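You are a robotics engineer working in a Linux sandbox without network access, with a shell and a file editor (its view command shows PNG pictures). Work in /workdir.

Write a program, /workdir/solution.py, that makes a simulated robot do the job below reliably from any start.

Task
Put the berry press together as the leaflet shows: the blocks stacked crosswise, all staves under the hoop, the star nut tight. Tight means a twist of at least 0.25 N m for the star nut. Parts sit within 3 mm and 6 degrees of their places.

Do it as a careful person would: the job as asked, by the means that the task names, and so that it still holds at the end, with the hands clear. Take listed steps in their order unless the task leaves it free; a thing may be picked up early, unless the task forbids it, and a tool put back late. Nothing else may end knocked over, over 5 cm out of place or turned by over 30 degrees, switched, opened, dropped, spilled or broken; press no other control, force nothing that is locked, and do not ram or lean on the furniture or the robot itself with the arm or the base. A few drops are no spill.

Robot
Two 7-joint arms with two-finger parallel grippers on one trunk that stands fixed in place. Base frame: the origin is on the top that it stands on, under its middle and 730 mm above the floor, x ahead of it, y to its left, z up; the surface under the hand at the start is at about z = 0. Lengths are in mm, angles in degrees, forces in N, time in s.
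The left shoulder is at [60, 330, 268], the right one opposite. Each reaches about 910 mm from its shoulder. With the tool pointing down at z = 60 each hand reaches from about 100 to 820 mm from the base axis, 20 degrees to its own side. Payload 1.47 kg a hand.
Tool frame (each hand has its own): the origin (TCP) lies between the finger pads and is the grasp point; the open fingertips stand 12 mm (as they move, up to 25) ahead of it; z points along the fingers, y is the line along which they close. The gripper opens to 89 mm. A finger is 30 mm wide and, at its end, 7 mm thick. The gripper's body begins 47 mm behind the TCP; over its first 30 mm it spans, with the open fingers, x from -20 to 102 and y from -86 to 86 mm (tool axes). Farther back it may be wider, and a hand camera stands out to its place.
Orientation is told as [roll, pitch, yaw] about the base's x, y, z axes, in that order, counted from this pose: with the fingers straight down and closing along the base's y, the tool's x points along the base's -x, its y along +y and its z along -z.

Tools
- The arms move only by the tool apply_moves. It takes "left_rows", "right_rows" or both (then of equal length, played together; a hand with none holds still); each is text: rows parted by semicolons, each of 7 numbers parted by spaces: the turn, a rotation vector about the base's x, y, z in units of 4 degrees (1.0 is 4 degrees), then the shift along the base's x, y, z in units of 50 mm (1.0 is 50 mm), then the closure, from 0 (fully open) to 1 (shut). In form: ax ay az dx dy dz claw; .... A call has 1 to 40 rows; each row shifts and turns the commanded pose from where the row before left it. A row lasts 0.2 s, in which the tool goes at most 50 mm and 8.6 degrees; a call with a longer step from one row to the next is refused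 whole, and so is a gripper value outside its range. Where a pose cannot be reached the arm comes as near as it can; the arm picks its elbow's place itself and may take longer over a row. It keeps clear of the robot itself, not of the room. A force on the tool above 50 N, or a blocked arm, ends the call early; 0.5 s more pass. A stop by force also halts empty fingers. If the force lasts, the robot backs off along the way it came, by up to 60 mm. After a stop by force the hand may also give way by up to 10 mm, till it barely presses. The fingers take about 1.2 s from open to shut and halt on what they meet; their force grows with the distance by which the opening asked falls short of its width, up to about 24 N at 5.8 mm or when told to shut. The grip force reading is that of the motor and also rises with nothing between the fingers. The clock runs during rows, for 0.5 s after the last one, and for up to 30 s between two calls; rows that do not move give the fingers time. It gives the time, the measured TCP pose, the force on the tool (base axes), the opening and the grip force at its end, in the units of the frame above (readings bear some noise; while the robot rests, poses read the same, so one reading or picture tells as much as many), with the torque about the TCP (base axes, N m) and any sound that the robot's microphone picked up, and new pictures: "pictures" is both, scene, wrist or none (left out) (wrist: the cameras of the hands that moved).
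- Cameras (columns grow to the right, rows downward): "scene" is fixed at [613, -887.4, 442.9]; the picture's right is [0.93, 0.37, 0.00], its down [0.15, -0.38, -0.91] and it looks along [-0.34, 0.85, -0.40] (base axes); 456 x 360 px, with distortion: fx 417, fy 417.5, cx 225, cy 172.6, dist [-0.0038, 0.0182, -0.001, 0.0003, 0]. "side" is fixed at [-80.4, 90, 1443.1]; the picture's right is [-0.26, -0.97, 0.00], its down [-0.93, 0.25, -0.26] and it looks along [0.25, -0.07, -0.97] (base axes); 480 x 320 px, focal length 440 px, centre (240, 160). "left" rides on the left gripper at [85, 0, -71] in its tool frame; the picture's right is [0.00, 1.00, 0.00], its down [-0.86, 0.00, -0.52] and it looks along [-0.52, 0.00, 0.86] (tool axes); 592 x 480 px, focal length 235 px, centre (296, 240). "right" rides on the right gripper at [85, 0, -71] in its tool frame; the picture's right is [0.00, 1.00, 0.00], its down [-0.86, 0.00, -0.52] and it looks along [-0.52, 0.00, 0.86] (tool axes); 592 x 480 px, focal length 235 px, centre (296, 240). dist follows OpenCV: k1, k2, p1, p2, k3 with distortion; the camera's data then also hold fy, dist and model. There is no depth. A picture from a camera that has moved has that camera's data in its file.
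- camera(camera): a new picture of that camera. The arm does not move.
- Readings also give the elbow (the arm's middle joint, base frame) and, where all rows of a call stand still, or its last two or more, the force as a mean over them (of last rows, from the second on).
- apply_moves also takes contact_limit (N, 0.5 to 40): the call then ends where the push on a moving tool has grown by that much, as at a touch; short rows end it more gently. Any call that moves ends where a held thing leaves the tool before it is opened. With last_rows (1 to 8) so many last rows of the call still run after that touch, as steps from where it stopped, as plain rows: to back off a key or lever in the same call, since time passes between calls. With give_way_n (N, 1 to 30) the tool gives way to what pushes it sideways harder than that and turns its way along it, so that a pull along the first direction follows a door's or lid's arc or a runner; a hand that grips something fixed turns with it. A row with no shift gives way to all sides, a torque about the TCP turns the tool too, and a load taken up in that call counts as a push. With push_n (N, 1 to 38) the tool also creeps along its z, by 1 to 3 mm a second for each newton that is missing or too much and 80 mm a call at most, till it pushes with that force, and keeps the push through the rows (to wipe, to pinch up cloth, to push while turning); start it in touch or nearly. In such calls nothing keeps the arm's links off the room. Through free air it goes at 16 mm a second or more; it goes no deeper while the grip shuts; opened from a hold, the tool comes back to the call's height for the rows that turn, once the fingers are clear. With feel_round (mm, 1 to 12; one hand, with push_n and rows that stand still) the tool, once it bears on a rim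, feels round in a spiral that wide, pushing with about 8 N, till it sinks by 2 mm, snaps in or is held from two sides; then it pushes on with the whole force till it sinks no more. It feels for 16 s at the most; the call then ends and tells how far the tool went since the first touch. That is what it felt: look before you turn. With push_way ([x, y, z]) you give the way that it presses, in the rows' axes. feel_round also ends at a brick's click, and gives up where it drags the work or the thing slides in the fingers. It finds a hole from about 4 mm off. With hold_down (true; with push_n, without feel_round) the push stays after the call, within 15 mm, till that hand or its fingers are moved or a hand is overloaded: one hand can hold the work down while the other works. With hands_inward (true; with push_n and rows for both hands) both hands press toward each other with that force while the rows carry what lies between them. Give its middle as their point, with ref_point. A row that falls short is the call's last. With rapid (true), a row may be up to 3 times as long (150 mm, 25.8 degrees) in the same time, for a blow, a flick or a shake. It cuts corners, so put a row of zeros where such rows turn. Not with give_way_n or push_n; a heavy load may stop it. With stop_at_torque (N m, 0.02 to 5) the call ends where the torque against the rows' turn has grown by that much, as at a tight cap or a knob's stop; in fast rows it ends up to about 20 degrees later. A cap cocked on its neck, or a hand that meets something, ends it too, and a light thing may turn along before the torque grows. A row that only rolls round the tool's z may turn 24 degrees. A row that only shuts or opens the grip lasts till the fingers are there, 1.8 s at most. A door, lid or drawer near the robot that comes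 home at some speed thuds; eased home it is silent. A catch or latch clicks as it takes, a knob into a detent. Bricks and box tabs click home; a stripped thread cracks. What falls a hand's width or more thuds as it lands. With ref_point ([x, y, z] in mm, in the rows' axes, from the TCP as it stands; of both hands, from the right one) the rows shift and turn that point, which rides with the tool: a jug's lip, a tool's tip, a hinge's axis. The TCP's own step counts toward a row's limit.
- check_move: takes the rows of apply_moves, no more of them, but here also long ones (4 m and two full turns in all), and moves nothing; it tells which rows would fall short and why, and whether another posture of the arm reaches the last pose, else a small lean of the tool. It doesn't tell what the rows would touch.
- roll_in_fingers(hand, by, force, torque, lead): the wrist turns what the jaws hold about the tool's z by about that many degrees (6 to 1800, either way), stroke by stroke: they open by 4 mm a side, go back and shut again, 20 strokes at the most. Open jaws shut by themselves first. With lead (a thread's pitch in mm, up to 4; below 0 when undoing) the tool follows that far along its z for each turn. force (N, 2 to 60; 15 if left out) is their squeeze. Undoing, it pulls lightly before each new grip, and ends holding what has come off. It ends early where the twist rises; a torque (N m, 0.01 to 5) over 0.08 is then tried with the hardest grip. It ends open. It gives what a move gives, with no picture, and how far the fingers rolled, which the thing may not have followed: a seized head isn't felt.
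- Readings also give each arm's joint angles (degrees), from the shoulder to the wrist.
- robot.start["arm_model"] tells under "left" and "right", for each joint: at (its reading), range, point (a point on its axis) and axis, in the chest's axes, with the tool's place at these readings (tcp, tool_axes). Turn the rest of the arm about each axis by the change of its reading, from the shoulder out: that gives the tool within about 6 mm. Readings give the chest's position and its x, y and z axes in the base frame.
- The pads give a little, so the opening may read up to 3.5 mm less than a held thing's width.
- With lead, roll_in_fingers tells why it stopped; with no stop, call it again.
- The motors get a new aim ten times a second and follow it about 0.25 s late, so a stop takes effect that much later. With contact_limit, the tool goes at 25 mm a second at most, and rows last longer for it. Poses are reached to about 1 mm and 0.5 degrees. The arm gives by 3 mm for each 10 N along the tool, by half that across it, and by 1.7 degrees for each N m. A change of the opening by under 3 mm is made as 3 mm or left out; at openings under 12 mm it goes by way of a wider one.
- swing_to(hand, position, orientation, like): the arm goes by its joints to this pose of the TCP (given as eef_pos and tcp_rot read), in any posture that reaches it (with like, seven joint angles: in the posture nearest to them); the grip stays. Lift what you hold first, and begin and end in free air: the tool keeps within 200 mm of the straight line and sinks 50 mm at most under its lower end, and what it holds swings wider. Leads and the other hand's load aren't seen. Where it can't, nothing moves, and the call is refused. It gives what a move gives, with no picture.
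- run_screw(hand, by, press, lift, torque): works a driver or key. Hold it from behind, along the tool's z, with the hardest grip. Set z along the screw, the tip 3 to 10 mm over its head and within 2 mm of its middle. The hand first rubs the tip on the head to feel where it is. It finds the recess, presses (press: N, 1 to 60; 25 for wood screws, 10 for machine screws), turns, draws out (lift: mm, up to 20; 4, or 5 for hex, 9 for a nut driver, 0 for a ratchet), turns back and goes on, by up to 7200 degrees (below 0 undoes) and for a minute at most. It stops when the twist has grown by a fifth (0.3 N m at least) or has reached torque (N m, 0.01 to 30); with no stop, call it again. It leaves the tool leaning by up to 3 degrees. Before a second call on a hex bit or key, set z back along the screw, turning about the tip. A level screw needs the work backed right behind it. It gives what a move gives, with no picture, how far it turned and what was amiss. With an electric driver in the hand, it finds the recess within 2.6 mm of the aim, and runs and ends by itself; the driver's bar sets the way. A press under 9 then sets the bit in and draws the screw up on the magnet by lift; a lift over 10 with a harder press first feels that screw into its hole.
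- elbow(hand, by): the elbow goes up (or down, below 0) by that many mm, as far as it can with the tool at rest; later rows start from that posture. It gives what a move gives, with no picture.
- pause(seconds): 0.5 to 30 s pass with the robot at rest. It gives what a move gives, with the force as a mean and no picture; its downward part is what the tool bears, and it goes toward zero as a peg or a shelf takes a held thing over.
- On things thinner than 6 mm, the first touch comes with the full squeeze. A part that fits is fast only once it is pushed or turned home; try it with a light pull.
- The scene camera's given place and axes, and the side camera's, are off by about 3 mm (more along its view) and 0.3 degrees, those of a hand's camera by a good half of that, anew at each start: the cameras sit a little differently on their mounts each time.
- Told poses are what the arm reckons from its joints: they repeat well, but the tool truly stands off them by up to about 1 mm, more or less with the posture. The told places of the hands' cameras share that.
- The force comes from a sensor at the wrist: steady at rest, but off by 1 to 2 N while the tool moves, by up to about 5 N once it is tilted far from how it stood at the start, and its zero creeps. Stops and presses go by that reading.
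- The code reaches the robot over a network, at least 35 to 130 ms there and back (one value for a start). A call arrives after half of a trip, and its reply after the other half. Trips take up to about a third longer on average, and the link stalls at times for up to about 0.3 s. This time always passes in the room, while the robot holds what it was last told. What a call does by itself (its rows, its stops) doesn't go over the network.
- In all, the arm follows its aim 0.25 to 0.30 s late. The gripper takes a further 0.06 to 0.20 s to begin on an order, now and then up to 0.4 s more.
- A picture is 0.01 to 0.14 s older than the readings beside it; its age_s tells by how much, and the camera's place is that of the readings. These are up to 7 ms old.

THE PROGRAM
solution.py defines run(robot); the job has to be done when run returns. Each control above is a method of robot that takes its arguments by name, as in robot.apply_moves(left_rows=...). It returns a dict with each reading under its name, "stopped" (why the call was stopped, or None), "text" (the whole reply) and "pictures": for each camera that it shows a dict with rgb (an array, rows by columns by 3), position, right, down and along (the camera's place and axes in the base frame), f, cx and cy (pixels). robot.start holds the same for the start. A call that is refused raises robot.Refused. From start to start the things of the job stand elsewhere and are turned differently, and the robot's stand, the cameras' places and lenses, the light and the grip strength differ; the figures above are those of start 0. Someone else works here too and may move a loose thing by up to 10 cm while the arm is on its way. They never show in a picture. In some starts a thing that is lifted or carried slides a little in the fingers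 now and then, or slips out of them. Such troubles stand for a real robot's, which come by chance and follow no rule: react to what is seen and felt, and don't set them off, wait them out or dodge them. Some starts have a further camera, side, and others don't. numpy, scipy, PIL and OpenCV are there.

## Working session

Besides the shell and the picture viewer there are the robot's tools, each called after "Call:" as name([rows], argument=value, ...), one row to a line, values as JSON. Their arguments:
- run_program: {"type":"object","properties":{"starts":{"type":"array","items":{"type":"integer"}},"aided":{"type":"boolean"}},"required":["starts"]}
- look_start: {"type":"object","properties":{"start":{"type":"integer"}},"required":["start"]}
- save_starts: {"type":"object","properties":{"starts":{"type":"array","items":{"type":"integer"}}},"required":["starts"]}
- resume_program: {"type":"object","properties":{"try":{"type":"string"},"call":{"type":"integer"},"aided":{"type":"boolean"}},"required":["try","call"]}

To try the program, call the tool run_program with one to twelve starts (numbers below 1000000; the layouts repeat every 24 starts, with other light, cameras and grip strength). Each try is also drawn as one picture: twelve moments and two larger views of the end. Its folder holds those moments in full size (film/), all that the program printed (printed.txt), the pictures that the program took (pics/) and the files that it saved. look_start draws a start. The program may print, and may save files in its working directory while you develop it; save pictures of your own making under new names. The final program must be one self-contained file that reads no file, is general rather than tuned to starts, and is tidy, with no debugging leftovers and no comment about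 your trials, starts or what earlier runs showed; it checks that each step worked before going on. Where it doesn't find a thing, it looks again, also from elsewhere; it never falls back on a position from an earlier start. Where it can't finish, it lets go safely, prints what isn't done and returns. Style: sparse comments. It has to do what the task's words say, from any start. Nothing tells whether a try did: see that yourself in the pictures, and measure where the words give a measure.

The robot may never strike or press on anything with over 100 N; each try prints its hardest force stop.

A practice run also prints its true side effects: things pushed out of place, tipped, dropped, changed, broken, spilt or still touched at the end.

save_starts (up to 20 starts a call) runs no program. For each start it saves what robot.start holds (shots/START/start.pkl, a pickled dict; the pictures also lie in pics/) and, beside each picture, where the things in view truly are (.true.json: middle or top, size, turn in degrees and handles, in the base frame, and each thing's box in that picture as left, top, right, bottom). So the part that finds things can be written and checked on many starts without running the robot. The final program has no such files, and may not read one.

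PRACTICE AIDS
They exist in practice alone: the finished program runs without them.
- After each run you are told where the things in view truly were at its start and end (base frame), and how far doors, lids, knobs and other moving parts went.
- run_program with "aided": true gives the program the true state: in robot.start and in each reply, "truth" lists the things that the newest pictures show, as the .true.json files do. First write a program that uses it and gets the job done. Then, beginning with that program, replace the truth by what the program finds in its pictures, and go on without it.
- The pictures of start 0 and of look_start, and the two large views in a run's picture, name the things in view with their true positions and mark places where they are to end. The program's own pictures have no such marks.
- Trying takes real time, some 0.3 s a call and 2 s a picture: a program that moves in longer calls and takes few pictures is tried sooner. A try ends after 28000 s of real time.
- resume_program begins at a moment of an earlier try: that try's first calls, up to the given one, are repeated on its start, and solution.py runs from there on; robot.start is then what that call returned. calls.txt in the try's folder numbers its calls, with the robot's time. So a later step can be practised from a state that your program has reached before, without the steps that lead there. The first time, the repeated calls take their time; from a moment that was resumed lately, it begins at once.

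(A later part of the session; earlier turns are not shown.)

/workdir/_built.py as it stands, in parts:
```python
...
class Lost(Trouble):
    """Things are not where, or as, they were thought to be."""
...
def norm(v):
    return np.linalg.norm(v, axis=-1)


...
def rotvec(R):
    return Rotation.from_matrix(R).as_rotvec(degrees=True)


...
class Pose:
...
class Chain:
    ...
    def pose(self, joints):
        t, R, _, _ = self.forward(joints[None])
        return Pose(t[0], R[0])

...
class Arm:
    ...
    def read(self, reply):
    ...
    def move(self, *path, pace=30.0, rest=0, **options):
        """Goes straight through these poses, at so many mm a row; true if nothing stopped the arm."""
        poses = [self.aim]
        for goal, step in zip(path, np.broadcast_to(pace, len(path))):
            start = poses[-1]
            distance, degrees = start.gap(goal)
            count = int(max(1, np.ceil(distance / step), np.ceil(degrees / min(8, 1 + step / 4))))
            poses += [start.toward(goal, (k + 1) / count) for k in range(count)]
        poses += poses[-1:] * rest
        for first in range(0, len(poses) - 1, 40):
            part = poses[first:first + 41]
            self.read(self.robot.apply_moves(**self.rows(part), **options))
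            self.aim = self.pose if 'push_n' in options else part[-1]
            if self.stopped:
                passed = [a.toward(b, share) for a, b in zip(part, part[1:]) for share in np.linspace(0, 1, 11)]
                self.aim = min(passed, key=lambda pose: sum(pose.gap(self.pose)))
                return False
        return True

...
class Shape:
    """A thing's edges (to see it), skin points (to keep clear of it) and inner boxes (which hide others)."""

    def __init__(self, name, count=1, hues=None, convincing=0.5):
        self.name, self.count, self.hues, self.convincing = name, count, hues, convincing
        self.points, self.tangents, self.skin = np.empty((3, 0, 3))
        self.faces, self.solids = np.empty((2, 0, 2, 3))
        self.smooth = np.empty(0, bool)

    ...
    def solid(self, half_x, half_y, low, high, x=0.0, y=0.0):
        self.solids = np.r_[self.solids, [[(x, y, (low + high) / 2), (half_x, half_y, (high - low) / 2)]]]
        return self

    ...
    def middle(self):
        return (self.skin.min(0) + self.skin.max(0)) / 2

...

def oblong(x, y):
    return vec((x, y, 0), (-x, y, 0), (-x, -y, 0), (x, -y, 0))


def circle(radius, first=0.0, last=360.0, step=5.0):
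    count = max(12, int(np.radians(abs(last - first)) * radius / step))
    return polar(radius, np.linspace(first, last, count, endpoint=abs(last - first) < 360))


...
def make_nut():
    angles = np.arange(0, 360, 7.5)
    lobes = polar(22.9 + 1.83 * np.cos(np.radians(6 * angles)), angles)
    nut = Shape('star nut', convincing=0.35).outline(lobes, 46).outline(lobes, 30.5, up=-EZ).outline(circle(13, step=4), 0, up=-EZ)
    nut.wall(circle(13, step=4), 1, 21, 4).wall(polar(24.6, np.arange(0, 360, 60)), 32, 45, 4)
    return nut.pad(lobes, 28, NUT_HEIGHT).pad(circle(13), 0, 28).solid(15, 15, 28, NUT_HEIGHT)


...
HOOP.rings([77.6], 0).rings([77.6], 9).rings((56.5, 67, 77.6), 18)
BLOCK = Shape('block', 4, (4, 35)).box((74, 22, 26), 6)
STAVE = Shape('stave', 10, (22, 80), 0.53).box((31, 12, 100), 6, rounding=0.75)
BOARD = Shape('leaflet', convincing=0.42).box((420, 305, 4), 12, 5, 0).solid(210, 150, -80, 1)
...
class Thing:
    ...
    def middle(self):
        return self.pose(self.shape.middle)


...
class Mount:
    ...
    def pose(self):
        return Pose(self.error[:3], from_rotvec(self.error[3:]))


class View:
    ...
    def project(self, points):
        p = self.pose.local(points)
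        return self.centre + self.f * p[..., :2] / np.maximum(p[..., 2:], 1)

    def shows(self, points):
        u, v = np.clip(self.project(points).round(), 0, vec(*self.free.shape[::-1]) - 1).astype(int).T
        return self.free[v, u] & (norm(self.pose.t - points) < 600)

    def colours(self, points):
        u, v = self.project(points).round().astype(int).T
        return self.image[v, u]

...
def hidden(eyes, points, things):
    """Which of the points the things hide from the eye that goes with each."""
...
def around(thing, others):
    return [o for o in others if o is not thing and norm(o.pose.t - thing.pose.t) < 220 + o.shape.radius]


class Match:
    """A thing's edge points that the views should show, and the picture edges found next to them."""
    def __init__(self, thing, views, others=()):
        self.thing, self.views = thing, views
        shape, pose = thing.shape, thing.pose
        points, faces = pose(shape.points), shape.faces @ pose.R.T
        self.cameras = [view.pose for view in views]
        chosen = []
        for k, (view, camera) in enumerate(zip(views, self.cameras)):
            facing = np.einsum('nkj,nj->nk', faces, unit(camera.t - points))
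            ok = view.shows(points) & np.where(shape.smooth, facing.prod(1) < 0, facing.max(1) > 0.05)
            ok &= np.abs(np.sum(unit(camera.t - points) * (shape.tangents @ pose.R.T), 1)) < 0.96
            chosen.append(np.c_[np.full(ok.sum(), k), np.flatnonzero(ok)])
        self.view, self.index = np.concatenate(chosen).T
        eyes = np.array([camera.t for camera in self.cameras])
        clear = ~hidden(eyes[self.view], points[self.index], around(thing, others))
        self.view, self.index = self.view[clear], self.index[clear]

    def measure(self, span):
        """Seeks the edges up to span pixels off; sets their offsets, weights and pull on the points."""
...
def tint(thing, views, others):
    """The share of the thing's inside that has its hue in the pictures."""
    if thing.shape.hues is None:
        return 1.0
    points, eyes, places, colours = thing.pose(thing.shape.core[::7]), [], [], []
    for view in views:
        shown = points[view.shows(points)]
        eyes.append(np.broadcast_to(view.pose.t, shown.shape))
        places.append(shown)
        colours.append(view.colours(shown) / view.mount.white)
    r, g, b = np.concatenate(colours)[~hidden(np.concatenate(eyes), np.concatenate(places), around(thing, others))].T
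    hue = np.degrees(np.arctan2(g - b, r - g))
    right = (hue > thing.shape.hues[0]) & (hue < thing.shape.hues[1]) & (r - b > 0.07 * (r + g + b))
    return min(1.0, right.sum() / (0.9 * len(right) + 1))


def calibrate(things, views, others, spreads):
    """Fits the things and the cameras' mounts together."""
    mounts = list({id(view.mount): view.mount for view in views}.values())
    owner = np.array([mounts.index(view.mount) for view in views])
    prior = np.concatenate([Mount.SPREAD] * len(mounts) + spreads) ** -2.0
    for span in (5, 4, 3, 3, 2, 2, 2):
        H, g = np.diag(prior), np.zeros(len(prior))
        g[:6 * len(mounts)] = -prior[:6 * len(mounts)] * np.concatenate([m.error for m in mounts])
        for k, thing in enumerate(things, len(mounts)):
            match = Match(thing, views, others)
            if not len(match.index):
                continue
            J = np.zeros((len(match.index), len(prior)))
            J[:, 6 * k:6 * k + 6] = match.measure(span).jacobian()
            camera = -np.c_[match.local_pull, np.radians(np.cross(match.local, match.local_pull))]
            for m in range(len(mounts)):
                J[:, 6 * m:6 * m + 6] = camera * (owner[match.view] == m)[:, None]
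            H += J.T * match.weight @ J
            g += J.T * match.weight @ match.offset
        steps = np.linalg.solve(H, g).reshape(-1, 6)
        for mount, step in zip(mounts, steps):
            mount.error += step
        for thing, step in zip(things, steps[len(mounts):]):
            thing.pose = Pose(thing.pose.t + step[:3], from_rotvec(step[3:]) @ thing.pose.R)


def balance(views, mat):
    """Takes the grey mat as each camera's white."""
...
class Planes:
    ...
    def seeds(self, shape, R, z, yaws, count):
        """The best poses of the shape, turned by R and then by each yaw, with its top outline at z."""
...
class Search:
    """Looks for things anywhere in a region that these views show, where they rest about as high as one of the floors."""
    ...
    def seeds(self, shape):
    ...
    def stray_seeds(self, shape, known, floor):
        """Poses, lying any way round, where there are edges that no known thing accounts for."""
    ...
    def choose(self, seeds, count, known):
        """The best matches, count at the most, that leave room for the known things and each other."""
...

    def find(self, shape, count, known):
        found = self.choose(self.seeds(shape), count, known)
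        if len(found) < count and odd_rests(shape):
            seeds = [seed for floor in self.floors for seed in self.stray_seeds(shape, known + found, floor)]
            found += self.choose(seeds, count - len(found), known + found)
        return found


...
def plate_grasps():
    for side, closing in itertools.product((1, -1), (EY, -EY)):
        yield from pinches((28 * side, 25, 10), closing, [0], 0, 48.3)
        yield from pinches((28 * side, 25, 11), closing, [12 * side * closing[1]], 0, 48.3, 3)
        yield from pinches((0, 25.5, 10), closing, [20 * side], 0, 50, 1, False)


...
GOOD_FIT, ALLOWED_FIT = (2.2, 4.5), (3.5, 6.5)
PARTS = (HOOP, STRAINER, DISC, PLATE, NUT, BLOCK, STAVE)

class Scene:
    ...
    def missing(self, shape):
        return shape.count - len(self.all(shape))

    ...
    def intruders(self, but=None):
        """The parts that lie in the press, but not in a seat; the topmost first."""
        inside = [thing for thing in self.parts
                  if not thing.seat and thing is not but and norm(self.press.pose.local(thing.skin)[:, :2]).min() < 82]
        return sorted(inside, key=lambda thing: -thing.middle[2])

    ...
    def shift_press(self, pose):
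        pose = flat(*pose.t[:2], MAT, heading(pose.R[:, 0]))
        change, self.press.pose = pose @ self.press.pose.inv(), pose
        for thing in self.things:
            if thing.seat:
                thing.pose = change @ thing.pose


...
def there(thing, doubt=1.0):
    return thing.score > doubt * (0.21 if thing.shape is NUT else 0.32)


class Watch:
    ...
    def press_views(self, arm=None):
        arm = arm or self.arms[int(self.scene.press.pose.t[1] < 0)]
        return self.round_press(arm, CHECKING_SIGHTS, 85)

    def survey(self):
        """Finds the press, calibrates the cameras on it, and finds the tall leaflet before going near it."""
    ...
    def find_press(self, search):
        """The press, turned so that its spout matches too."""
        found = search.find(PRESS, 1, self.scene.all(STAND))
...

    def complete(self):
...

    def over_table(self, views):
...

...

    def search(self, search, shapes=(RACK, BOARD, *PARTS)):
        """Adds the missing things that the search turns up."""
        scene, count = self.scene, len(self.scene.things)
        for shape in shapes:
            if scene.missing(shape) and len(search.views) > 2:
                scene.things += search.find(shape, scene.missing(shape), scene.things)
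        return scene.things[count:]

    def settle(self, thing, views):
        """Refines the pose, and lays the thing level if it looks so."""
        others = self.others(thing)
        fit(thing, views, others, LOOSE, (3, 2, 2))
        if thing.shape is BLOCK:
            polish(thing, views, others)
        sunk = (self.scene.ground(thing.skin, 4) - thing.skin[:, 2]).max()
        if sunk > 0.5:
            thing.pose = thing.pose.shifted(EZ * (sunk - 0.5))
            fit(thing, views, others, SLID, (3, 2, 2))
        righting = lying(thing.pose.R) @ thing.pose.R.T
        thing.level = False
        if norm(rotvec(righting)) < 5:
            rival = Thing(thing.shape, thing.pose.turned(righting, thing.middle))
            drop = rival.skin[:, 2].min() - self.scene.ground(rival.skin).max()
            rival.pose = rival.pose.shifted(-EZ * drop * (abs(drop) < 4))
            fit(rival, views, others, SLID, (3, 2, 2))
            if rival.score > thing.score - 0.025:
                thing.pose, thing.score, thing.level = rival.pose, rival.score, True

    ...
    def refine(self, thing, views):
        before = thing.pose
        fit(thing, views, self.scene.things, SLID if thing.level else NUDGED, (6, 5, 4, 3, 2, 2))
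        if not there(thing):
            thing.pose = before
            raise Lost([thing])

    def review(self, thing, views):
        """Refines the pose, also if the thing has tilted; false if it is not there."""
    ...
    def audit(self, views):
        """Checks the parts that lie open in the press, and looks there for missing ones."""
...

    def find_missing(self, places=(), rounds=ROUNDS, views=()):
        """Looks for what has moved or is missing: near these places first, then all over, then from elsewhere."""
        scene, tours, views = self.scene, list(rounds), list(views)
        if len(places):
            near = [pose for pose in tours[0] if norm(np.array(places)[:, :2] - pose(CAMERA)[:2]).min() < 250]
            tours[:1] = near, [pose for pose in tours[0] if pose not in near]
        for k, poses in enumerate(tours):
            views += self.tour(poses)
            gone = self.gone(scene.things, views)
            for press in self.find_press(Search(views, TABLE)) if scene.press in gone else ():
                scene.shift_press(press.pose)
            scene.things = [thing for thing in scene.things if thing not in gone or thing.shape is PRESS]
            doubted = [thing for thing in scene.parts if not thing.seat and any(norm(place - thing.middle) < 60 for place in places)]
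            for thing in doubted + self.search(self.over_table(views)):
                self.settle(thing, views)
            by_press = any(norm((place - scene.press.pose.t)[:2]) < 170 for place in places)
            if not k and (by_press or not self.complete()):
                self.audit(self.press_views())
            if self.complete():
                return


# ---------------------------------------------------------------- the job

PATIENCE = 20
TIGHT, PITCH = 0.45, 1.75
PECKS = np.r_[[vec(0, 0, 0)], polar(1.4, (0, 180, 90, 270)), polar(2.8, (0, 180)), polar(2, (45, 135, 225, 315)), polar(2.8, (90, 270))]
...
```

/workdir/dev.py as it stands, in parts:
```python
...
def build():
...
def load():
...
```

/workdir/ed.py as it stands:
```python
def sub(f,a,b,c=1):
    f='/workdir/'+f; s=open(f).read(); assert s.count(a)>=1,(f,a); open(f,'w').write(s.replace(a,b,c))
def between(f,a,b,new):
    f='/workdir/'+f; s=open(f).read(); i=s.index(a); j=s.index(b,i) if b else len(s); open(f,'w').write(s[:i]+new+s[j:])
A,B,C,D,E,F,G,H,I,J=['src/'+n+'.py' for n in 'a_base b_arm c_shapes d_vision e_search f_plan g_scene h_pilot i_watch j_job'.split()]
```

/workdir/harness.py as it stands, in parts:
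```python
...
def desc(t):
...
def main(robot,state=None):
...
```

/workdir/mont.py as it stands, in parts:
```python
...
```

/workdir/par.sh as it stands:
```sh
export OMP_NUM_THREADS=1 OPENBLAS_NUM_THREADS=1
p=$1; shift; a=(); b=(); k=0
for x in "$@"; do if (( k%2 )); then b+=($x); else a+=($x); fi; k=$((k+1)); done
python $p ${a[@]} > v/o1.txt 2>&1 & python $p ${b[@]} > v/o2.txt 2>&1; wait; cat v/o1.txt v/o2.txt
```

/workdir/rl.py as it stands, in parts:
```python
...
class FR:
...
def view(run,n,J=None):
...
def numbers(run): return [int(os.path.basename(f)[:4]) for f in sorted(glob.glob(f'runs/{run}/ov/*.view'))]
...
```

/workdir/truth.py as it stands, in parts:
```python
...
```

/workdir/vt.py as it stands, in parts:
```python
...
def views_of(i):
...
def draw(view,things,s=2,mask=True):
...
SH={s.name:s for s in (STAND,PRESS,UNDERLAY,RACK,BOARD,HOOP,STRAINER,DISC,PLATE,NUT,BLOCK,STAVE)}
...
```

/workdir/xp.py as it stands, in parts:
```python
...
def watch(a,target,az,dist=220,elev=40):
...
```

```bash
cd /workdir && cat > t_col.py <<'EOF'
from vt import *
import sys
res=collections.defaultdict(list)
for i in range(0,24):
    V,M=views_of(i); L,E=pickle.load(open(f'data/scene{i}.pkl','rb'))
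    for h in M: M[h].error=E[h]
    K=[Thing(SH[n],Pose(t,R),s) for n,t,R,s,l in L]; V=[v for v in V if v.tag=='survey']
    mat=[k for k in K if k.shape is UNDERLAY][0]; balance(V,mat)
    pts=mat.pose(vec(*itertools.product(range(-140,141,20),range(-400,401,20),[MAT])))
    grey=np.median(np.concatenate([v.colours(pts[v.shows(pts)]) for v in V]).mean(1))
    for t in K:
        if t.shape in (NUT,DISC,PLATE,STRAINER,HOOP):
            P=t.shape.core
            if t.shape is NUT: P=P[P[:,2]>29]
            P=t.pose(P); C=[]
            for v in V:
                s=P[v.shows(P)]
                if len(s): C.append((v.colours(s)/v.mount.white)[~hidden(np.broadcast_to(v.pose.t,s.shape),s,around(t,K))])
            r,g,b=np.concatenate(C).T
            res[t.shape.name].append((i,grey,*np.percentile((r-b)/(r+g+b+30),(10,50,90)),*np.percentile((r+g+b)/3/grey,(10,50,90)),*np.percentile(np.degrees(np.arctan2(g-b,r-g)),(10,50,90))))
for n,L in res.items():
    L=np.array(L); print(n); print(L.min(0)); print(np.median(L,0)); print(L.max(0))
EOF
python t_col.py
```

```text
hoop
[   0.     66.47   -0.03    0.01    0.06    0.19    0.94    1.95 -131.34   17.08   50.27]
[ 11.5   89.81  -0.01   0.02   0.08   0.3    1.1    2.4  -42.81  41.99  68.61]
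[ 23.   109.16   0.01   0.03   0.1    0.44   1.72   3.63  32.41  46.   135.96]
strainer
[   0.     66.47   -0.01    0.      0.02    0.43    1.42    2.15 -128.43   -3.85   49.45]
[11.5  89.81  0.01  0.01  0.03  0.72  1.7   2.39  8.8  38.71 57.75]
[ 23.   109.16   0.02   0.03   0.06   0.93   1.86   2.87  38.21  54.55  99.04]
thrust disc
[ 0.   66.47  0.03  0.24  0.38  0.18  0.96  1.39 -0.95  3.03  4.22]
[11.5  89.81  0.06  0.27  0.42  0.3   1.1   1.65  0.82  3.58  4.82]
[ 23.   109.16   0.09   0.34   0.47   0.46   1.35   1.97   2.1    3.95   8.96]
half plate
[ 0.   66.47  0.05  0.12  0.2   0.08  0.4   0.85 10.06 24.21 26.41]
[11.5  89.81  0.07  0.16  0.23  0.13  0.83  1.34 19.43 25.67 29.45]
[ 23.   109.16   0.16   0.22   0.27   0.33   1.13   2.01  23.72  27.62  37.06]
star nut
[  0.    66.47   0.01   0.02   0.03   0.1    0.27   0.73 -14.23  22.48  43.08]
[11.5  89.81  0.01  0.02  0.06  0.12  0.52  0.95  5.12 31.19 57.17]
[ 23.   109.16   0.02   0.05   0.15   0.19   0.72   1.44  17.18  48.34 115.5 ]
```

```bash
cd /workdir && cat > /tmp/e3.py <<'EOF'
import sys; sys.path.insert(0,'/workdir')
from ed import *
sub(F,"[12 * side * closing[1]], 0, 48.3, 3)","[12 * side * closing[1]], 0, 48.3, 9)")
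sub(C,"count=1, hues=None, convincing=0.5):\n        self.name, self.count, self.hues, self.convincing = name, count, hues, convincing",
      "count=1, colour=None, convincing=0.5):\n        self.name, self.count, self.colour, self.convincing = name, count, colour, convincing")
sub(C,"def oblong(x, y):",'''def wooden(low, high, r, g, b):
    hue = np.degrees(np.arctan2(g - b, r - g))
    return np.sum((hue > low) & (hue < high) & (r - b > 0.07 * (r + g + b))) / (0.9 * len(r) + 1)


def colourless(r, g, b):
    return np.sum(np.abs(r - b) < 0.1 * (r + g + b + 30)) / (0.55 * len(r) + 1)


def oblong(x, y):''')
sub(C,"Shape('star nut', convincing=0.35)","Shape('star nut', 1, colourless, 0.35)")
sub(C,"Shape('block', 4, (4, 35))","Shape('block', 4, functools.partial(wooden, 4, 35))")
sub(C,"Shape('stave', 10, (22, 80), 0.53)","Shape('stave', 10, functools.partial(wooden, 22, 80), 0.53)")
sub(D,'''"""The share of the thing's inside that has its hue in the pictures."""
    if thing.shape.hues is None:''','''"""How well the thing's inside has its colour in the pictures."""
    if thing.shape.colour is None:''')
between(D,"    r, g, b = np.concatenate(colours)","def calibrate(",'''    open_to_view = ~hidden(np.concatenate(eyes), np.concatenate(places), around(thing, others))
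    return min(1.0, thing.shape.colour(*np.concatenate(colours)[open_to_view].T))


''')
sub(G,"PARTS = (HOOP, STRAINER, DISC, PLATE, NUT, BLOCK, STAVE)","PARTS = (HOOP, STRAINER, DISC, PLATE, BLOCK, STAVE, NUT)")
sub(E,'''    def find(self, shape, count, known):
        found = self.choose(self.seeds(shape), count, known)''','''    def find(self, shape, count, known, hints=()):
        found = self.choose(self.seeds(shape) + [Thing(shape, hint.pose, 1.0) for hint in hints if hint.shape is shape], count, known)''')
sub(I,'''    def search(self, search, shapes=(RACK, BOARD, *PARTS)):''','''    def search(self, search, shapes=(RACK, BOARD, *PARTS), hints=()):''')
sub(I,"search.find(shape, scene.missing(shape), scene.things)","search.find(shape, scene.missing(shape), scene.things, hints)")
between(I,"    def find_missing(",None,'''    def find_missing(self, places=(), rounds=ROUNDS, views=()):
        """Looks for what has moved or is missing: near these places first, then all over, then from elsewhere.

        Things at these places, and in later rounds all poor matches, have to prove themselves anew.
        """
        scene, tours, views, doubted = self.scene, list(rounds), list(views), []
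        if len(places):
            near = [pose for pose in tours[0] if norm(np.array(places)[:, :2] - pose(CAMERA)[:2]).min() < 250]
            tours[:1] = near, [pose for pose in tours[0] if pose not in near]
        for k, poses in enumerate(tours):
            views += self.tour(poses)
            gone = self.gone(scene.things, views)
            for press in self.find_press(Search(views, TABLE)) if scene.press in gone else ():
                scene.shift_press(press.pose)
            doubted += [thing for thing in scene.parts if not thing.seat and thing not in scene.intruders()
                        and (thing.score < 0.6 if k else any(norm(place - thing.middle) < 60 for place in places))]
            scene.things = [thing for thing in scene.things if thing not in gone + doubted or thing.shape is PRESS]
            for thing in self.search(self.over_table(views), hints=doubted):
                self.settle(thing, views)
                thing.moves = max((old.moves for old in doubted if norm(old.middle - thing.middle) < 40), default=0)
            by_press = any(norm((place - scene.press.pose.t)[:2]) < 170 for place in places)
            if not k and (by_press or not self.complete()):
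                self.audit(self.press_views())
            if self.complete():
                return
''')
sub(I,'''        before = thing.pose
        fit(thing, views, self.scene.things, SLID if thing.level else NUDGED, (6, 5, 4, 3, 2, 2))
        if not there(thing):
            thing.pose = before
            raise Lost([thing])
''','''        before = thing.pose
        match = fit(thing, views, self.scene.things, SLID if thing.level else NUDGED, (6, 5, 4, 3, 2, 2))
        if not there(thing):
            thing.pose = before
            if match.coverage > 0.15:
                raise Lost([thing])
''')
sub(B,"                self.aim = min(passed, key=lambda pose: sum(pose.gap(self.pose)))\n","                nearest = min(passed, key=lambda pose: sum(pose.gap(self.pose)))\n                self.aim = nearest if nearest.gap(self.pose)[0] < 4 else self.pose\n")
EOF
python /tmp/e3.py; cat > t_real.py <<'EOF'
# replays the survey of real runs offline
from rl import *
import sys
def go(run):
    st=sorted(glob.glob(f'runs/{run}/ov/*.state'))[0]; d=pickle.load(open(st,'rb')); J=Job(FR(d['start']))
    V=[view(run,n,J) for n in numbers(run)[:60]]; used=set(); notes=[]
    def tour(poses,arm=None):
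        out=[]
        for p in poses:
            c=[v for v in V if norm((v.told.t-p(CAMERA))[:2])<12 and abs(v.told.t[2]-p(CAMERA)[2])<100 and v.tool.gap(p)[1]<5 and (not arm or v.hand==arm.name)]
            out+=c[:1]
        return out
    J.watch.tour=tour; J.watch.find_missing=lambda *a,**k:notes.append('MISSING %s'%[(s.name,J.scene.missing(s)) for s in (RACK,BOARD,*PARTS) if J.scene.missing(s)])
    t0=time.time(); J.watch.survey(); sc=J.scene
    print(run,'%.0fs'%(time.time()-t0),notes,[desc(t) for t in sc.all(NUT)],'min score %.2f'%min(t.score for t in sc.parts if t.shape is not NUT),flush=True)
for r in sys.argv[1:]: go(r)
EOF
bash par.sh t_real.py 032_start3 031_start3 028_start3 032_start9;  bash par.sh t_survey.py 3 15 20 17 22 6 | cut -c1-200
```

```text
032_start3 35s [] ['star nut    [ 546.7 -355.    12.7] yaw   37.2 tilt  69.9 sc 0.37'] min score 0.70
028_start3 37s [] ['star nut    [ 546.8 -355.    13.2] yaw   23.9 tilt  70.6 sc 0.37'] min score 0.68
031_start3 36s ["MISSING [('star nut', 1)]"] [] min score 0.70
032_start9 33s [] ['star nut    [247.1 -94.3   8.1] yaw   29.9 tilt   0.0 sc 0.42'] min score 0.64
3 38s ['board before outer: 1'] mat [ 5.2  0.1 -8. ] 0.82 board [(array([667., -30., 135.]), np.float64(0.83))] min score 0.39
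20 34s ['board before outer: 1'] mat [ 5.5 -0.  -8. ] 0.72 board [(array([654., -47., 136.]), np.float64(0.85))] min score 0.55
22 34s ['board before outer: 1'] mat [ 5.4 -0.1 -8. ] 0.80 board [(array([656., -68., 136.]), np.float64(0.76))] min score 0.39
15 34s ['board before outer: 1'] mat [ 5.2 -0.2 -8.1] 0.74 board [(array([643., -17., 136.]), np.float64(0.75))] min score 0.56
17 35s ['board before outer: 1'] mat [ 5.4  0.8 -8. ] 0.63 board [(array([664., -11., 135.]), np.float64(0.71))] min score 0.37
6 33s ['board before outer: 1'] mat [ 5.3 -0.5 -8. ] 0.68 board [(array([675.,  48., 136.]), np.float64(0.78))] min score 0.42
```

```bash
cd /workdir && cat > /tmp/t2.py <<'EOF'
import sys; sys.path.insert(0,'/workdir')
from vt import *
rows=[]
for i in (3,15,20,17):
    V,M=views_of(i); L,E=pickle.load(open(f'data/scene{i}.pkl','rb'))
    for h in M: M[h].error=E[h]
    K=[Thing(SH[n],Pose(t,R),s) for n,t,R,s,l in L][1:]; V=[v for v in V if v.tag=='survey']; balance(V,[k for k in K if k.shape is UNDERLAY][0])
    nut=[k for k in K if k.shape is NUT][0]; p=nut.middle; out=[]
    print(i,desc(nut),'tint %.2f'%tint(nut,V,K),'edges %.2f'%Match(nut,V,K).measure(2).score)
    for v in sorted([v for v in V if v.shows(p[None])[0]],key=lambda v:norm(v.pose.t-p))[:5]:
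        im=draw(v,[nut],5,False); im=(255*(im/255.)**0.7).astype(np.uint8); u,w=(v.project(p)*5).astype(int)
        im=cv2.copyMakeBorder(im,200,200,200,200,0); out.append(im[w+200-140:w+200+140,u+200-150:u+200+150])
    rows.append(np.hstack(out+[np.zeros((280,300,3),np.uint8)]*(5-len(out))))
cv2.imwrite('v/m.png',np.vstack(rows))
EOF
python /tmp/t2.py
```

```text
3 star nut    [ 547.  -355.3   13.4] yaw   11.7 tilt  70.6 sc 0.39 tint 0.86 edges 0.45
15 star nut    [ 184.7 -383.9    8.1] yaw   24.8 tilt   0.0 sc 0.56 tint 1.00 edges 0.56
20 star nut    [ 214.4 -477.8    8. ] yaw    7.2 tilt   2.3 sc 0.55 tint 1.00 edges 0.55
17 star nut    [ 272.2 -219.7    8.2] yaw   19.3 tilt   2.6 sc 0.37 tint 1.00 edges 0.37
```

View /workdir/v/m.png

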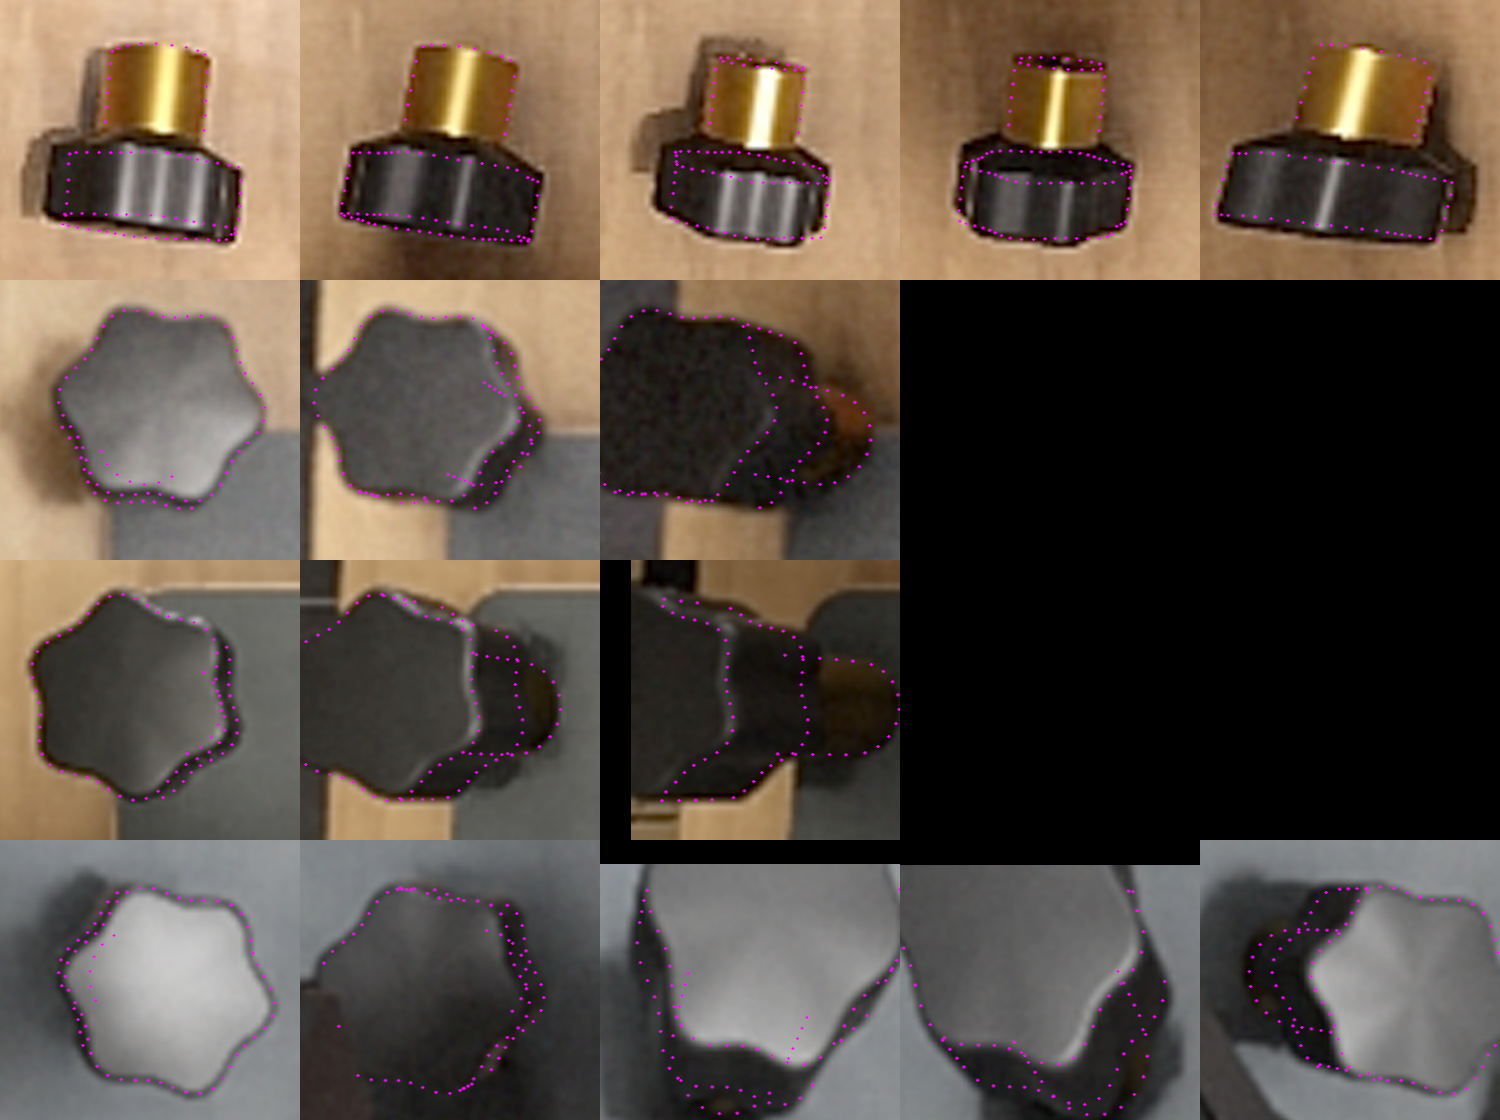

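```bash
cd /workdir && python - <<'EOF'
from ed import *
sub(C,"/ (0.55 * len(r) + 1)","/ (0.42 * len(r) + 1)")
sub(C,".pad(circle(13), 0, 28).solid(15, 15, 28, NUT_HEIGHT)",".pad(circle(13), 0, 28).solid(14, 14, 28, 45).solid(20, 6, 31, 45).solid(6, 20, 31, 45)")
sub(D,"clear = ~hidden(eyes[self.view], points[self.index], around(thing, others))","clear = ~hidden(eyes[self.view], points[self.index], around(thing, others) + [thing] * (shape is NUT))")
EOF
cat > t_nut.py <<'EOF'
import sys
from vt import *
for i in map(int,sys.argv[1:]):
    V,M=views_of(i); L,E=pickle.load(open(f'data/scene{i}.pkl','rb'))
    for h in M: M[h].error=E[h]
    K=[Thing(SH[n],Pose(t,R),s) for n,t,R,s,l in L]; V=[v for v in V if v.tag=='survey']; mat=[k for k in K if k.shape is UNDERLAY][0]; balance(V,mat)
    old=[k for k in K if k.shape is NUT][0]; K.remove(old); m=mat.pose.t[:2]; S_=Search(V,(m-(400,480),m+(345,480)))
    NUT.convincing=0.35; a=S_.find(NUT,1,K); NUT.convincing=0.2
    b=S_.choose(S_.seeds(NUT)+S_.stray_seeds(NUT,K+[old],0),1,K+[old])
    print(i,'old %.2f'%old.score,[(desc(t),round(norm(t.middle-old.middle),1)) for t in a],'false',[(t.middle.round(),round(t.score,2)) for t in b],flush=True)
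EOF
time bash par.sh t_nut.py $(seq 0 23) | sed 's/np.float64//g; s/array//g'
```

```text
0 old 0.46 [('star nut    [ 283.4 -263.     7.1] yaw   -1.8 tilt   3.2 sc 0.49', (1.0))] false [(([579., 412.,  24.]), (0.23))]
2 old 0.49 [('star nut    [ 435.2 -314.9    8.9] yaw    3.2 tilt   0.7 sc 0.54', (0.9))] false [(([462., 396.,  28.]), (0.26))]
4 old 0.46 [('star nut    [ 265.9 -259.8    8.4] yaw   15.3 tilt   3.0 sc 0.48', (0.8))] false [(([424., 399.,  26.]), (0.23))]
6 old 0.42 [('star nut    [ 280.9 -144.7    7.4] yaw   17.1 tilt   3.0 sc 0.44', (1.3))] false [(([670., 455.,  29.]), (0.2))]
8 old 0.45 [('star nut    [ 285.3 -165.6    7.5] yaw   33.0 tilt   3.3 sc 0.46', (1.4))] false [(([656., 455.,  29.]), (0.26))]
10 old 0.46 [('star nut    [ 254.1 -181.6    7.8] yaw   20.7 tilt   3.3 sc 0.48', (1.1))] false [(([ 200., -471.,   30.]), (0.33))]
12 old 0.47 [('star nut    [ 285.8 -247.2    7.9] yaw    2.8 tilt   1.6 sc 0.51', (0.4))] false [(([425., 398.,  28.]), (0.26))]
14 old 0.49 [('star nut    [ 292.1 -265.1    8.1] yaw   32.9 tilt   3.2 sc 0.52', (0.4))] false [(([428., 396.,  27.]), (0.24))]
16 old 0.47 [('star nut    [ 298.4 -243.9    8.1] yaw   29.7 tilt   1.7 sc 0.51', (0.4))] false [(([604., 410.,  24.]), (0.24))]
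18 old 0.50 [('star nut    [ 298.4 -244.2    7.4] yaw   29.6 tilt   2.2 sc 0.53', (1.4))] false [(([416., 396.,  30.]), (0.26))]
20 old 0.55 [('star nut    [ 214.6 -478.1    7.5] yaw    7.1 tilt   2.2 sc 0.55', (0.6))] false [(([613., 411.,  25.]), (0.23))]
22 old 0.39 [('star nut    [ 269.4 -227.9    6.6] yaw   36.0 tilt   3.2 sc 0.45', (1.5))] false [(([377., 411.,  28.]), (0.24))]
1 old 0.45 [('star nut    [ 302.5 -212.4    7.7] yaw   19.5 tilt   1.2 sc 0.49', (0.5))] false [(([425., 396.,  28.]), (0.25))]
3 old 0.39 [('star nut    [ 547.  -354.8   13.3] yaw  -20.2 tilt  72.5 sc 0.42', (1.1))] false [(([664., 412.,  27.]), (0.24))]
5 old 0.45 [('star nut    [ 282.3 -236.     7.1] yaw   50.4 tilt   3.2 sc 0.49', (1.0))] false [(([428., 397.,  26.]), (0.24))]
7 old 0.48 [('star nut    [ 297.9 -243.5    8.3] yaw   29.6 tilt   1.6 sc 0.53', (0.4))] false [(([658., 411.,  27.]), (0.23))]
9 old 0.44 [('star nut    [248.6 -94.5   7.3] yaw   29.1 tilt   3.0 sc 0.46', (1.0))] false [(([ 541., -370.,   30.]), (0.27))]
11 old 0.45 [('star nut    [ 298.6 -245.7    8.5] yaw   29.2 tilt   2.5 sc 0.50', (1.0))] false [(([422., 395.,  30.]), (0.24))]
13 old 0.46 [('star nut    [ 298.7 -193.1    7.3] yaw   29.2 tilt   2.7 sc 0.50', (0.8))] false [(([ 674., -470.,   29.]), (0.35))]
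15 old 0.56 [('star nut    [ 186.  -384.3    8.9] yaw   23.8 tilt   2.1 sc 0.60', (1.0))] false [(([662., 455.,  30.]), (0.24))]
17 old 0.37 [('star nut    [ 272.8 -220.6    6.7] yaw   18.9 tilt   4.3 sc 0.41', (1.6))] false [(([431., 100.,  26.]), (0.25))]
19 old 0.43 [('star nut    [ 291.4 -171.5    8.2] yaw   43.1 tilt   1.8 sc 0.46', (0.9))] false [(([668., 454.,  28.]), (0.2))]
21 old 0.49 [('star nut    [ 297.9 -145.8    8.3] yaw   30.0 tilt   1.8 sc 0.51', (0.9))] false [(([521., 455.,  30.]), (0.23))]
23 old 0.47 [('star nut    [ 250.8 -120.4    7.6] yaw   21.1 tilt   2.7 sc 0.47', (1.1))] false [(([548., 538.,  29.]), (0.26))]
real	0m40.717s
user	1m18.554s
sys	0m0.675s
```

```bash
cd /workdir && python - <<'EOF'
from ed import *
sub(I,"        if norm(rotvec(righting)) < 5:","        if norm(rotvec(righting)) < 6:")
sub(I,"            if rival.score > thing.score - 0.025:","            if rival.score > thing.score - (0.1 if thing.shape is NUT else 0.025):")
EOF
cat solution.py; cat > solution.py <<'EOF'
exec(open('/workdir/harness.py').read())
ST['limit']=7
def run(robot): main(robot)
EOF
cp solution.py /tmp/sol_dev.py; python -c "import dev; dev.load()"
```

```text
exec(open('/workdir/harness.py').read())
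ST['noroll']=True
def run(robot): main(robot)
```

Call:
run_program(starts=[3,4,15,22,16,21], aided=true)

```text
start 3: the program ran to its end; ended at 1366 s after 732 calls; force stops 0; side effects: none; picture: runs/033_start3/film.png
truly, at the start (base frame, mm): round strainer middle [360.0, 110.0, 18.0], turned -90.0 degrees; half pressing plate middle [391.0, 260.0, 16.0], turned -90.0 degrees; half pressing plate middle [291.0, 264.0, 16.0], turned 80.0 degrees; press block middle [48.0, 242.0, 13.0], turned -34.0 degrees; press block middle [154.0, -33.0, 11.0], turned 84.0 degrees; press block middle [150.0, -187.0, 17.0], turned 136.0 degrees; press block middle [159.0, -406.0, 18.0], turned -175.0 degrees; red thrust disc middle [390.0, -245.0, 13.0], turned -90.0 degrees; basket stave middle [506.0, -66.0, 58.0], turned 36.0 degrees; basket stave middle [552.0, 118.0, 6.0], turned -142.0 degrees; basket stave middle [541.0, 239.0, 50.0], turned 11.0 degrees; basket stave middle [538.0, 353.0, 50.0], turned 125.0 degrees; basket stave middle [542.0, 289.0, 50.0], turned 45.0 degrees; basket stave middle [532.0, -130.0, 50.0], turned -88.0 degrees; basket stave middle [519.0, -206.0, 50.0], turned 88.0 degrees; basket stave middle [433.0, -296.0, 58.0], turned -174.0 degrees
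truly, at the end (base frame, mm): round strainer middle [340.0, -74.0, 45.0], turned 128.0 degrees; half pressing plate middle [367.0, -75.0, 48.0], turned -89.0 degrees; half pressing plate middle [315.0, -73.0, 48.0], turned 90.0 degrees; press block middle [361.0, -76.0, 95.0], turned 90.0 degrees; press block middle [339.0, -54.0, 69.0], turned 0.0 degrees; press block middle [341.0, -95.0, 69.0], turned 0.0 degrees; press block middle [319.0, -75.0, 95.0], turned -90.0 degrees; red thrust disc middle [340.0, -74.0, 113.0], turned -135.0 degrees; basket stave middle [392.0, -112.0, 86.0], turned 55.0 degrees; basket stave middle [276.0, -75.0, 86.0], turned 90.0 degrees; basket stave middle [392.0, -38.0, 86.0], turned -53.0 degrees; basket stave middle [360.0, -14.0, 86.0], turned 163.0 degrees; basket stave middle [288.0, -113.0, 86.0], turned -54.0 degrees; basket stave middle [320.0, -135.0, 86.0], turned 162.0 degrees; basket stave middle [360.0, -136.0, 86.0], turned 18.0 degrees; basket stave middle [288.0, -38.0, 86.0], turned -126.0 degrees
The press is put together and the star nut is tight.

start 4: the program ran to its end; ended at 1365 s after 642 calls; force stops 0; side effects: none; picture: runs/033_start4/film.png
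truly, at the start (base frame, mm): round strainer middle [360.0, 110.0, 18.0], turned -90.0 degrees; half pressing plate middle [359.0, 351.0, 15.0], turned -9.0 degrees; half pressing plate middle [239.0, 213.0, 16.0], turned -167.0 degrees; press block middle [223.0, 310.0, 21.0], turned -153.0 degrees; press block middle [153.0, 29.0, 11.0], turned 99.0 degrees; press block middle [156.0, -54.0, 18.0], turned 25.0 degrees; press block middle [137.0, -415.0, 13.0], turned -87.0 degrees; red thrust disc middle [392.0, -262.0, 13.0], turned 156.0 degrees; basket stave middle [509.0, -31.0, 58.0], turned -120.0 degrees; basket stave middle [527.0, 50.0, 50.0], turned 53.0 degrees; basket stave middle [578.0, 292.0, 6.0], turned 81.0 degrees; basket stave middle [576.0, 263.0, 16.0], turned 128.0 degrees; basket stave middle [441.0, 287.0, 58.0], turned 73.0 degrees; basket stave middle [507.0, -233.0, 58.0], turned -32.0 degrees; basket stave middle [499.0, -141.0, 58.0], turned 138.0 degrees; basket stave middle [492.0, -504.0, 50.0], turned 179.0 degrees
truly, at the end (base frame, mm): round strainer middle [340.0, -74.0, 45.0], turned 127.0 degrees; half pressing plate middle [315.0, -75.0, 48.0], turned 90.0 degrees; half pressing plate middle [366.0, -75.0, 48.0], turned -90.0 degrees; press block middle [340.0, -96.0, 69.0], turned -180.0 degrees; press block middle [360.0, -75.0, 95.0], turned -90.0 degrees; press block middle [341.0, -53.0, 69.0], turned 0.0 degrees; press block middle [319.0, -74.0, 95.0], turned -90.0 degrees; red thrust disc middle [340.0, -74.0, 113.0], turned -159.0 degrees; basket stave middle [360.0, -135.0, 86.0], turned -162.0 degrees; basket stave middle [392.0, -37.0, 86.0], turned -54.0 degrees; basket stave middle [392.0, -112.0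, 86.0], turned -126.0 degrees; basket stave middle [320.0, -14.0, 86.0], turned -162.0 degrees; basket stave middle [288.0, -112.0, 86.0], turned -55.0 degrees; basket stave middle [360.0, -14.0, 86.0], turned -18.0 degrees; basket stave middle [288.0, -37.0, 86.0], turned -126.0 degrees; basket stave middle [276.0, -75.0, 86.0], turned -90.0 degrees
The press is put together and the star nut is tight.

start 15: the program ran to its end; ended at 1240 s after 789 calls; force stops 0; side effects: none; picture: runs/033_start15/film.png
truly, at the start (base frame, mm): round strainer middle [360.0, 210.0, 18.0], turned -90.0 degrees; half pressing plate middle [391.0, 360.0, 16.0], turned -90.0 degrees; half pressing plate middle [317.0, 410.0, 16.0], turned -95.0 degrees; press block middle [217.0, 435.0, 21.0], turned -61.0 degrees; press block middle [152.0, 25.0, 17.0], turned -44.0 degrees; press block middle [153.0, -202.0, 18.0], turned 26.0 degrees; press block middle [37.0, -176.0, 13.0], turned 79.0 degrees; red thrust disc middle [390.0, -145.0, 13.0], turned -90.0 degrees; basket stave middle [554.0, -74.0, 33.0], turned -88.0 degrees; basket stave middle [470.0, 239.0, 58.0], turned -90.0 degrees; basket stave middle [401.0, 435.0, 58.0], turned 173.0 degrees; basket stave middle [573.0, 306.0, 16.0], turned -30.0 degrees; basket stave middle [499.0, 375.0, 58.0], turned -64.0 degrees; basket stave middle [467.0, 120.0, 58.0], turned 19.0 degrees; basket stave middle [561.0, -167.0, 34.0], turned -87.0 degrees; basket stave middle [274.0, -96.0, 58.0], turned -23.0 degrees
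truly, at the end (base frame, mm): round strainer middle [340.0, 25.0, 46.0], turned -105.0 degrees; half pressing plate middle [366.0, 25.0, 48.0], turned -89.0 degrees; half pressing plate middle [314.0, 27.0, 48.0], turned 89.0 degrees; press block middle [361.0, 26.0, 95.0], turned -90.0 degrees; press block middle [341.0, 46.0, 69.0], turned 0.0 degrees; press block middle [341.0, 5.0, 69.0], turned 180.0 degrees; press block middle [319.0, 26.0, 95.0], turned 90.0 degrees; red thrust disc middle [340.0, 25.0, 113.0], turned -75.0 degrees; basket stave middle [554.0, -74.0, 33.0], turned -87.0 degrees; basket stave middle [391.0, 63.0, 86.0], turned -54.0 degrees; basket stave middle [288.0, -12.0, 86.0], turned 126.0 degrees; basket stave middle [573.0, 306.0, 16.0], turned -30.0 degrees; basket stave middle [404.0, 25.0, 86.0], turned -90.0 degrees; basket stave middle [360.0, 86.0, 86.0], turned -18.0 degrees; basket stave middle [223.0, 158.0, 58.0], turned 60.0 degrees; basket stave middle [391.0, -13.0, 86.0], turned 54.0 degrees
ABORT 15 seated, best 15

start 22: the program ran to its end; ended at 1455 s after 706 calls; force stops 0; side effects: none; picture: runs/033_start22/film.png
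truly, at the start (base frame, mm): round strainer middle [392.0, 100.0, 18.0], turned -87.0 degrees; half pressing plate middle [391.0, 260.0, 16.0], turned -90.0 degrees; half pressing plate middle [267.0, 127.0, 16.0], turned -160.0 degrees; press block middle [90.0, 225.0, 13.0], turned -102.0 degrees; press block middle [183.0, -76.0, 21.0], turned 105.0 degrees; press block middle [77.0, -154.0, 13.0], turned 105.0 degrees; press block middle [153.0, -371.0, 11.0], turned -85.0 degrees; red thrust disc middle [390.0, -245.0, 13.0], turned -90.0 degrees; basket stave middle [498.0, -75.0, 58.0], turned -123.0 degrees; basket stave middle [559.0, 52.0, 45.0], turned -174.0 degrees; basket stave middle [576.0, 274.0, 6.0], turned 58.0 degrees; basket stave middle [527.0, 183.0, 50.0], turned 15.0 degrees; basket stave middle [439.0, 228.0, 58.0], turned -105.0 degrees; basket stave middle [488.0, -151.0, 58.0], turned 58.0 degrees; basket stave middle [558.0, -208.0, 23.0], turned -88.0 degrees; basket stave middle [211.0, -473.0, 58.0], turned -171.0 degrees
truly, at the end (base frame, mm): round strainer middle [340.0, -75.0, 45.0], turned -117.0 degrees; half pressing plate middle [315.0, -75.0, 48.0], turned 89.0 degrees; half pressing plate middle [366.0, -75.0, 48.0], turned -91.0 degrees; press block middle [361.0, -75.0, 95.0], turned -90.0 degrees; press block middle [340.0, -53.0, 69.0], turned 0.0 degrees; press block middle [340.0, -95.0, 69.0], turned 0.0 degrees; press block middle [320.0, -76.0, 95.0], turned 90.0 degrees; red thrust disc middle [341.0, -74.0, 113.0], turned -60.0 degrees; basket stave middle [360.0, -136.0, 86.0], turned -162.0 degrees; basket stave middle [404.0, -75.0, 86.0], turned -89.0 degrees; basket stave middle [276.0, -75.0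, 86.0], turned -90.0 degrees; basket stave middle [392.0, -37.0, 86.0], turned -54.0 degrees; basket stave middle [288.0, -112.0, 86.0], turned -54.0 degrees; basket stave middle [392.0, -112.0, 86.0], turned 54.0 degrees; basket stave middle [320.0, -136.0, 86.0], turned -17.0 degrees; basket stave middle [360.0, -14.0, 86.0], turned -18.0 degrees
The press is put together and the star nut is tight.

start 16: the program ran to its end; ended at 1602 s after 794 calls; force stops 0; side effects: none; picture: runs/033_start16/film.png
truly, at the start (base frame, mm): round strainer middle [360.0, 110.0, 18.0], turned -90.0 degrees; half pressing plate middle [399.0, 297.0, 16.0], turned -122.0 degrees; half pressing plate middle [306.0, 260.0, 16.0], turned -90.0 degrees; press block middle [193.0, 293.0, 21.0], turned -157.0 degrees; press block middle [157.0, -34.0, 11.0], turned 85.0 degrees; press block middle [105.0, -97.0, 13.0], turned 117.0 degrees; press block middle [198.0, -387.0, 21.0], turned -158.0 degrees; red thrust disc middle [390.0, -245.0, 13.0], turned -90.0 degrees; basket stave middle [493.0, 22.0, 58.0], turned -159.0 degrees; basket stave middle [559.0, 58.0, 24.0], turned -111.0 degrees; basket stave middle [535.0, 222.0, 50.0], turned -78.0 degrees; basket stave middle [364.0, 205.0, 58.0], turned 173.0 degrees; basket stave middle [587.0, 311.0, 6.0], turned -99.0 degrees; basket stave middle [555.0, -160.0, 6.0], turned -22.0 degrees; basket stave middle [530.0, -46.0, 50.0], turned -106.0 degrees; basket stave middle [446.0, -350.0, 58.0], turned -89.0 degrees
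truly, at the end (base frame, mm): round strainer middle [341.0, -76.0, 45.0], turned 128.0 degrees; half pressing plate middle [313.0, -77.0, 48.0], turned 89.0 degrees; half pressing plate middle [368.0, -77.0, 48.0], turned -96.0 degrees; press block middle [319.0, -75.0, 95.0], turned 90.0 degrees; press block middle [360.0, -75.0, 95.0], turned 90.0 degrees; press block middle [340.0, -54.0, 69.0], turned 180.0 degrees; press block middle [341.0, -95.0, 69.0], turned 180.0 degrees; red thrust disc middle [340.0, -75.0, 113.0], turned -60.0 degrees; basket stave middle [288.0, -113.0, 86.0], turned 126.0 degrees; basket stave middle [288.0, -38.0, 86.0], turned -126.0 degrees; basket stave middle [392.0, -38.0, 86.0], turned -54.0 degrees; basket stave middle [360.0, -15.0, 86.0], turned 162.0 degrees; basket stave middle [320.0, -14.0, 86.0], turned -162.0 degrees; basket stave middle [320.0, -136.0, 86.0], turned 162.0 degrees; basket stave middle [391.0, -113.0, 86.0], turned -125.0 degrees; basket stave middle [360.0, -136.0, 86.0], turned 18.0 degrees
The press is put together and the star nut is tight.

start 21: the program ran to its end; ended at 883 s after 436 calls; force stops 0; side effects: none; picture: runs/033_start21/film.png
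truly, at the start (base frame, mm): round strainer middle [362.0, 223.0, 18.0], turned 104.0 degrees; half pressing plate middle [391.0, 360.0, 16.0], turned -90.0 degrees; half pressing plate middle [295.0, 415.0, 16.0], turned -121.0 degrees; press block middle [154.0, 288.0, 11.0], turned 95.0 degrees; press block middle [169.0, 158.0, 19.0], turned 113.0 degrees; press block middle [171.0, -207.0, 20.0], turned 155.0 degrees; press block middle [161.0, -292.0, 18.0], turned 141.0 degrees; red thrust disc middle [390.0, -145.0, 13.0], turned -90.0 degrees; basket stave middle [465.0, 95.0, 58.0], turned -116.0 degrees; basket stave middle [556.0, 72.0, 6.0], turned -20.0 degrees; basket stave middle [484.0, 442.0, 58.0], turned -166.0 degrees; basket stave middle [384.0, 441.0, 58.0], turned -36.0 degrees; basket stave middle [496.0, 266.0, 58.0], turned -78.0 degrees; basket stave middle [474.0, 10.0, 58.0], turned 21.0 degrees; basket stave middle [485.0, -34.0, 58.0], turned 128.0 degrees; basket stave middle [506.0, -207.0, 58.0], turned 33.0 degrees
truly, at the end (base frame, mm): round strainer middle [340.0, 25.0, 46.0], turned 98.0 degrees; half pressing plate middle [366.0, 25.0, 48.0], turned -90.0 degrees; half pressing plate middle [315.0, 24.0, 48.0], turned 91.0 degrees; press block middle [154.0, 288.0, 11.0], turned 95.0 degrees; press block middle [340.0, 4.0, 69.0], turned 0.0 degrees; press block middle [341.0, 46.0, 69.0], turned -180.0 degrees; press block middle [360.0, 25.0, 95.0], turned -90.0 degrees; red thrust disc middle [390.0, -145.0, 13.0], turned -90.0 degrees; basket stave middle [465.0, 95.0, 58.0], turned -116.0 degrees; basket stave middle [556.0, 72.0, 6.0], turned -20.0 degrees; basket stave middle [484.0, 442.0, 58.0], turned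 -166.0 degrees; basket stave middle [384.0, 441.0, 58.0], turned -36.0 degrees; basket stave middle [496.0, 266.0, 58.0], turned -78.0 degrees; basket stave middle [474.0, 10.0, 58.0], turned 21.0 degrees; basket stave middle [485.0, -34.0, 58.0], turned 128.0 degrees; basket stave middle [506.0, -207.0, 58.0], turned 33.0 degrees
ABORT 6 seated, best 6
```

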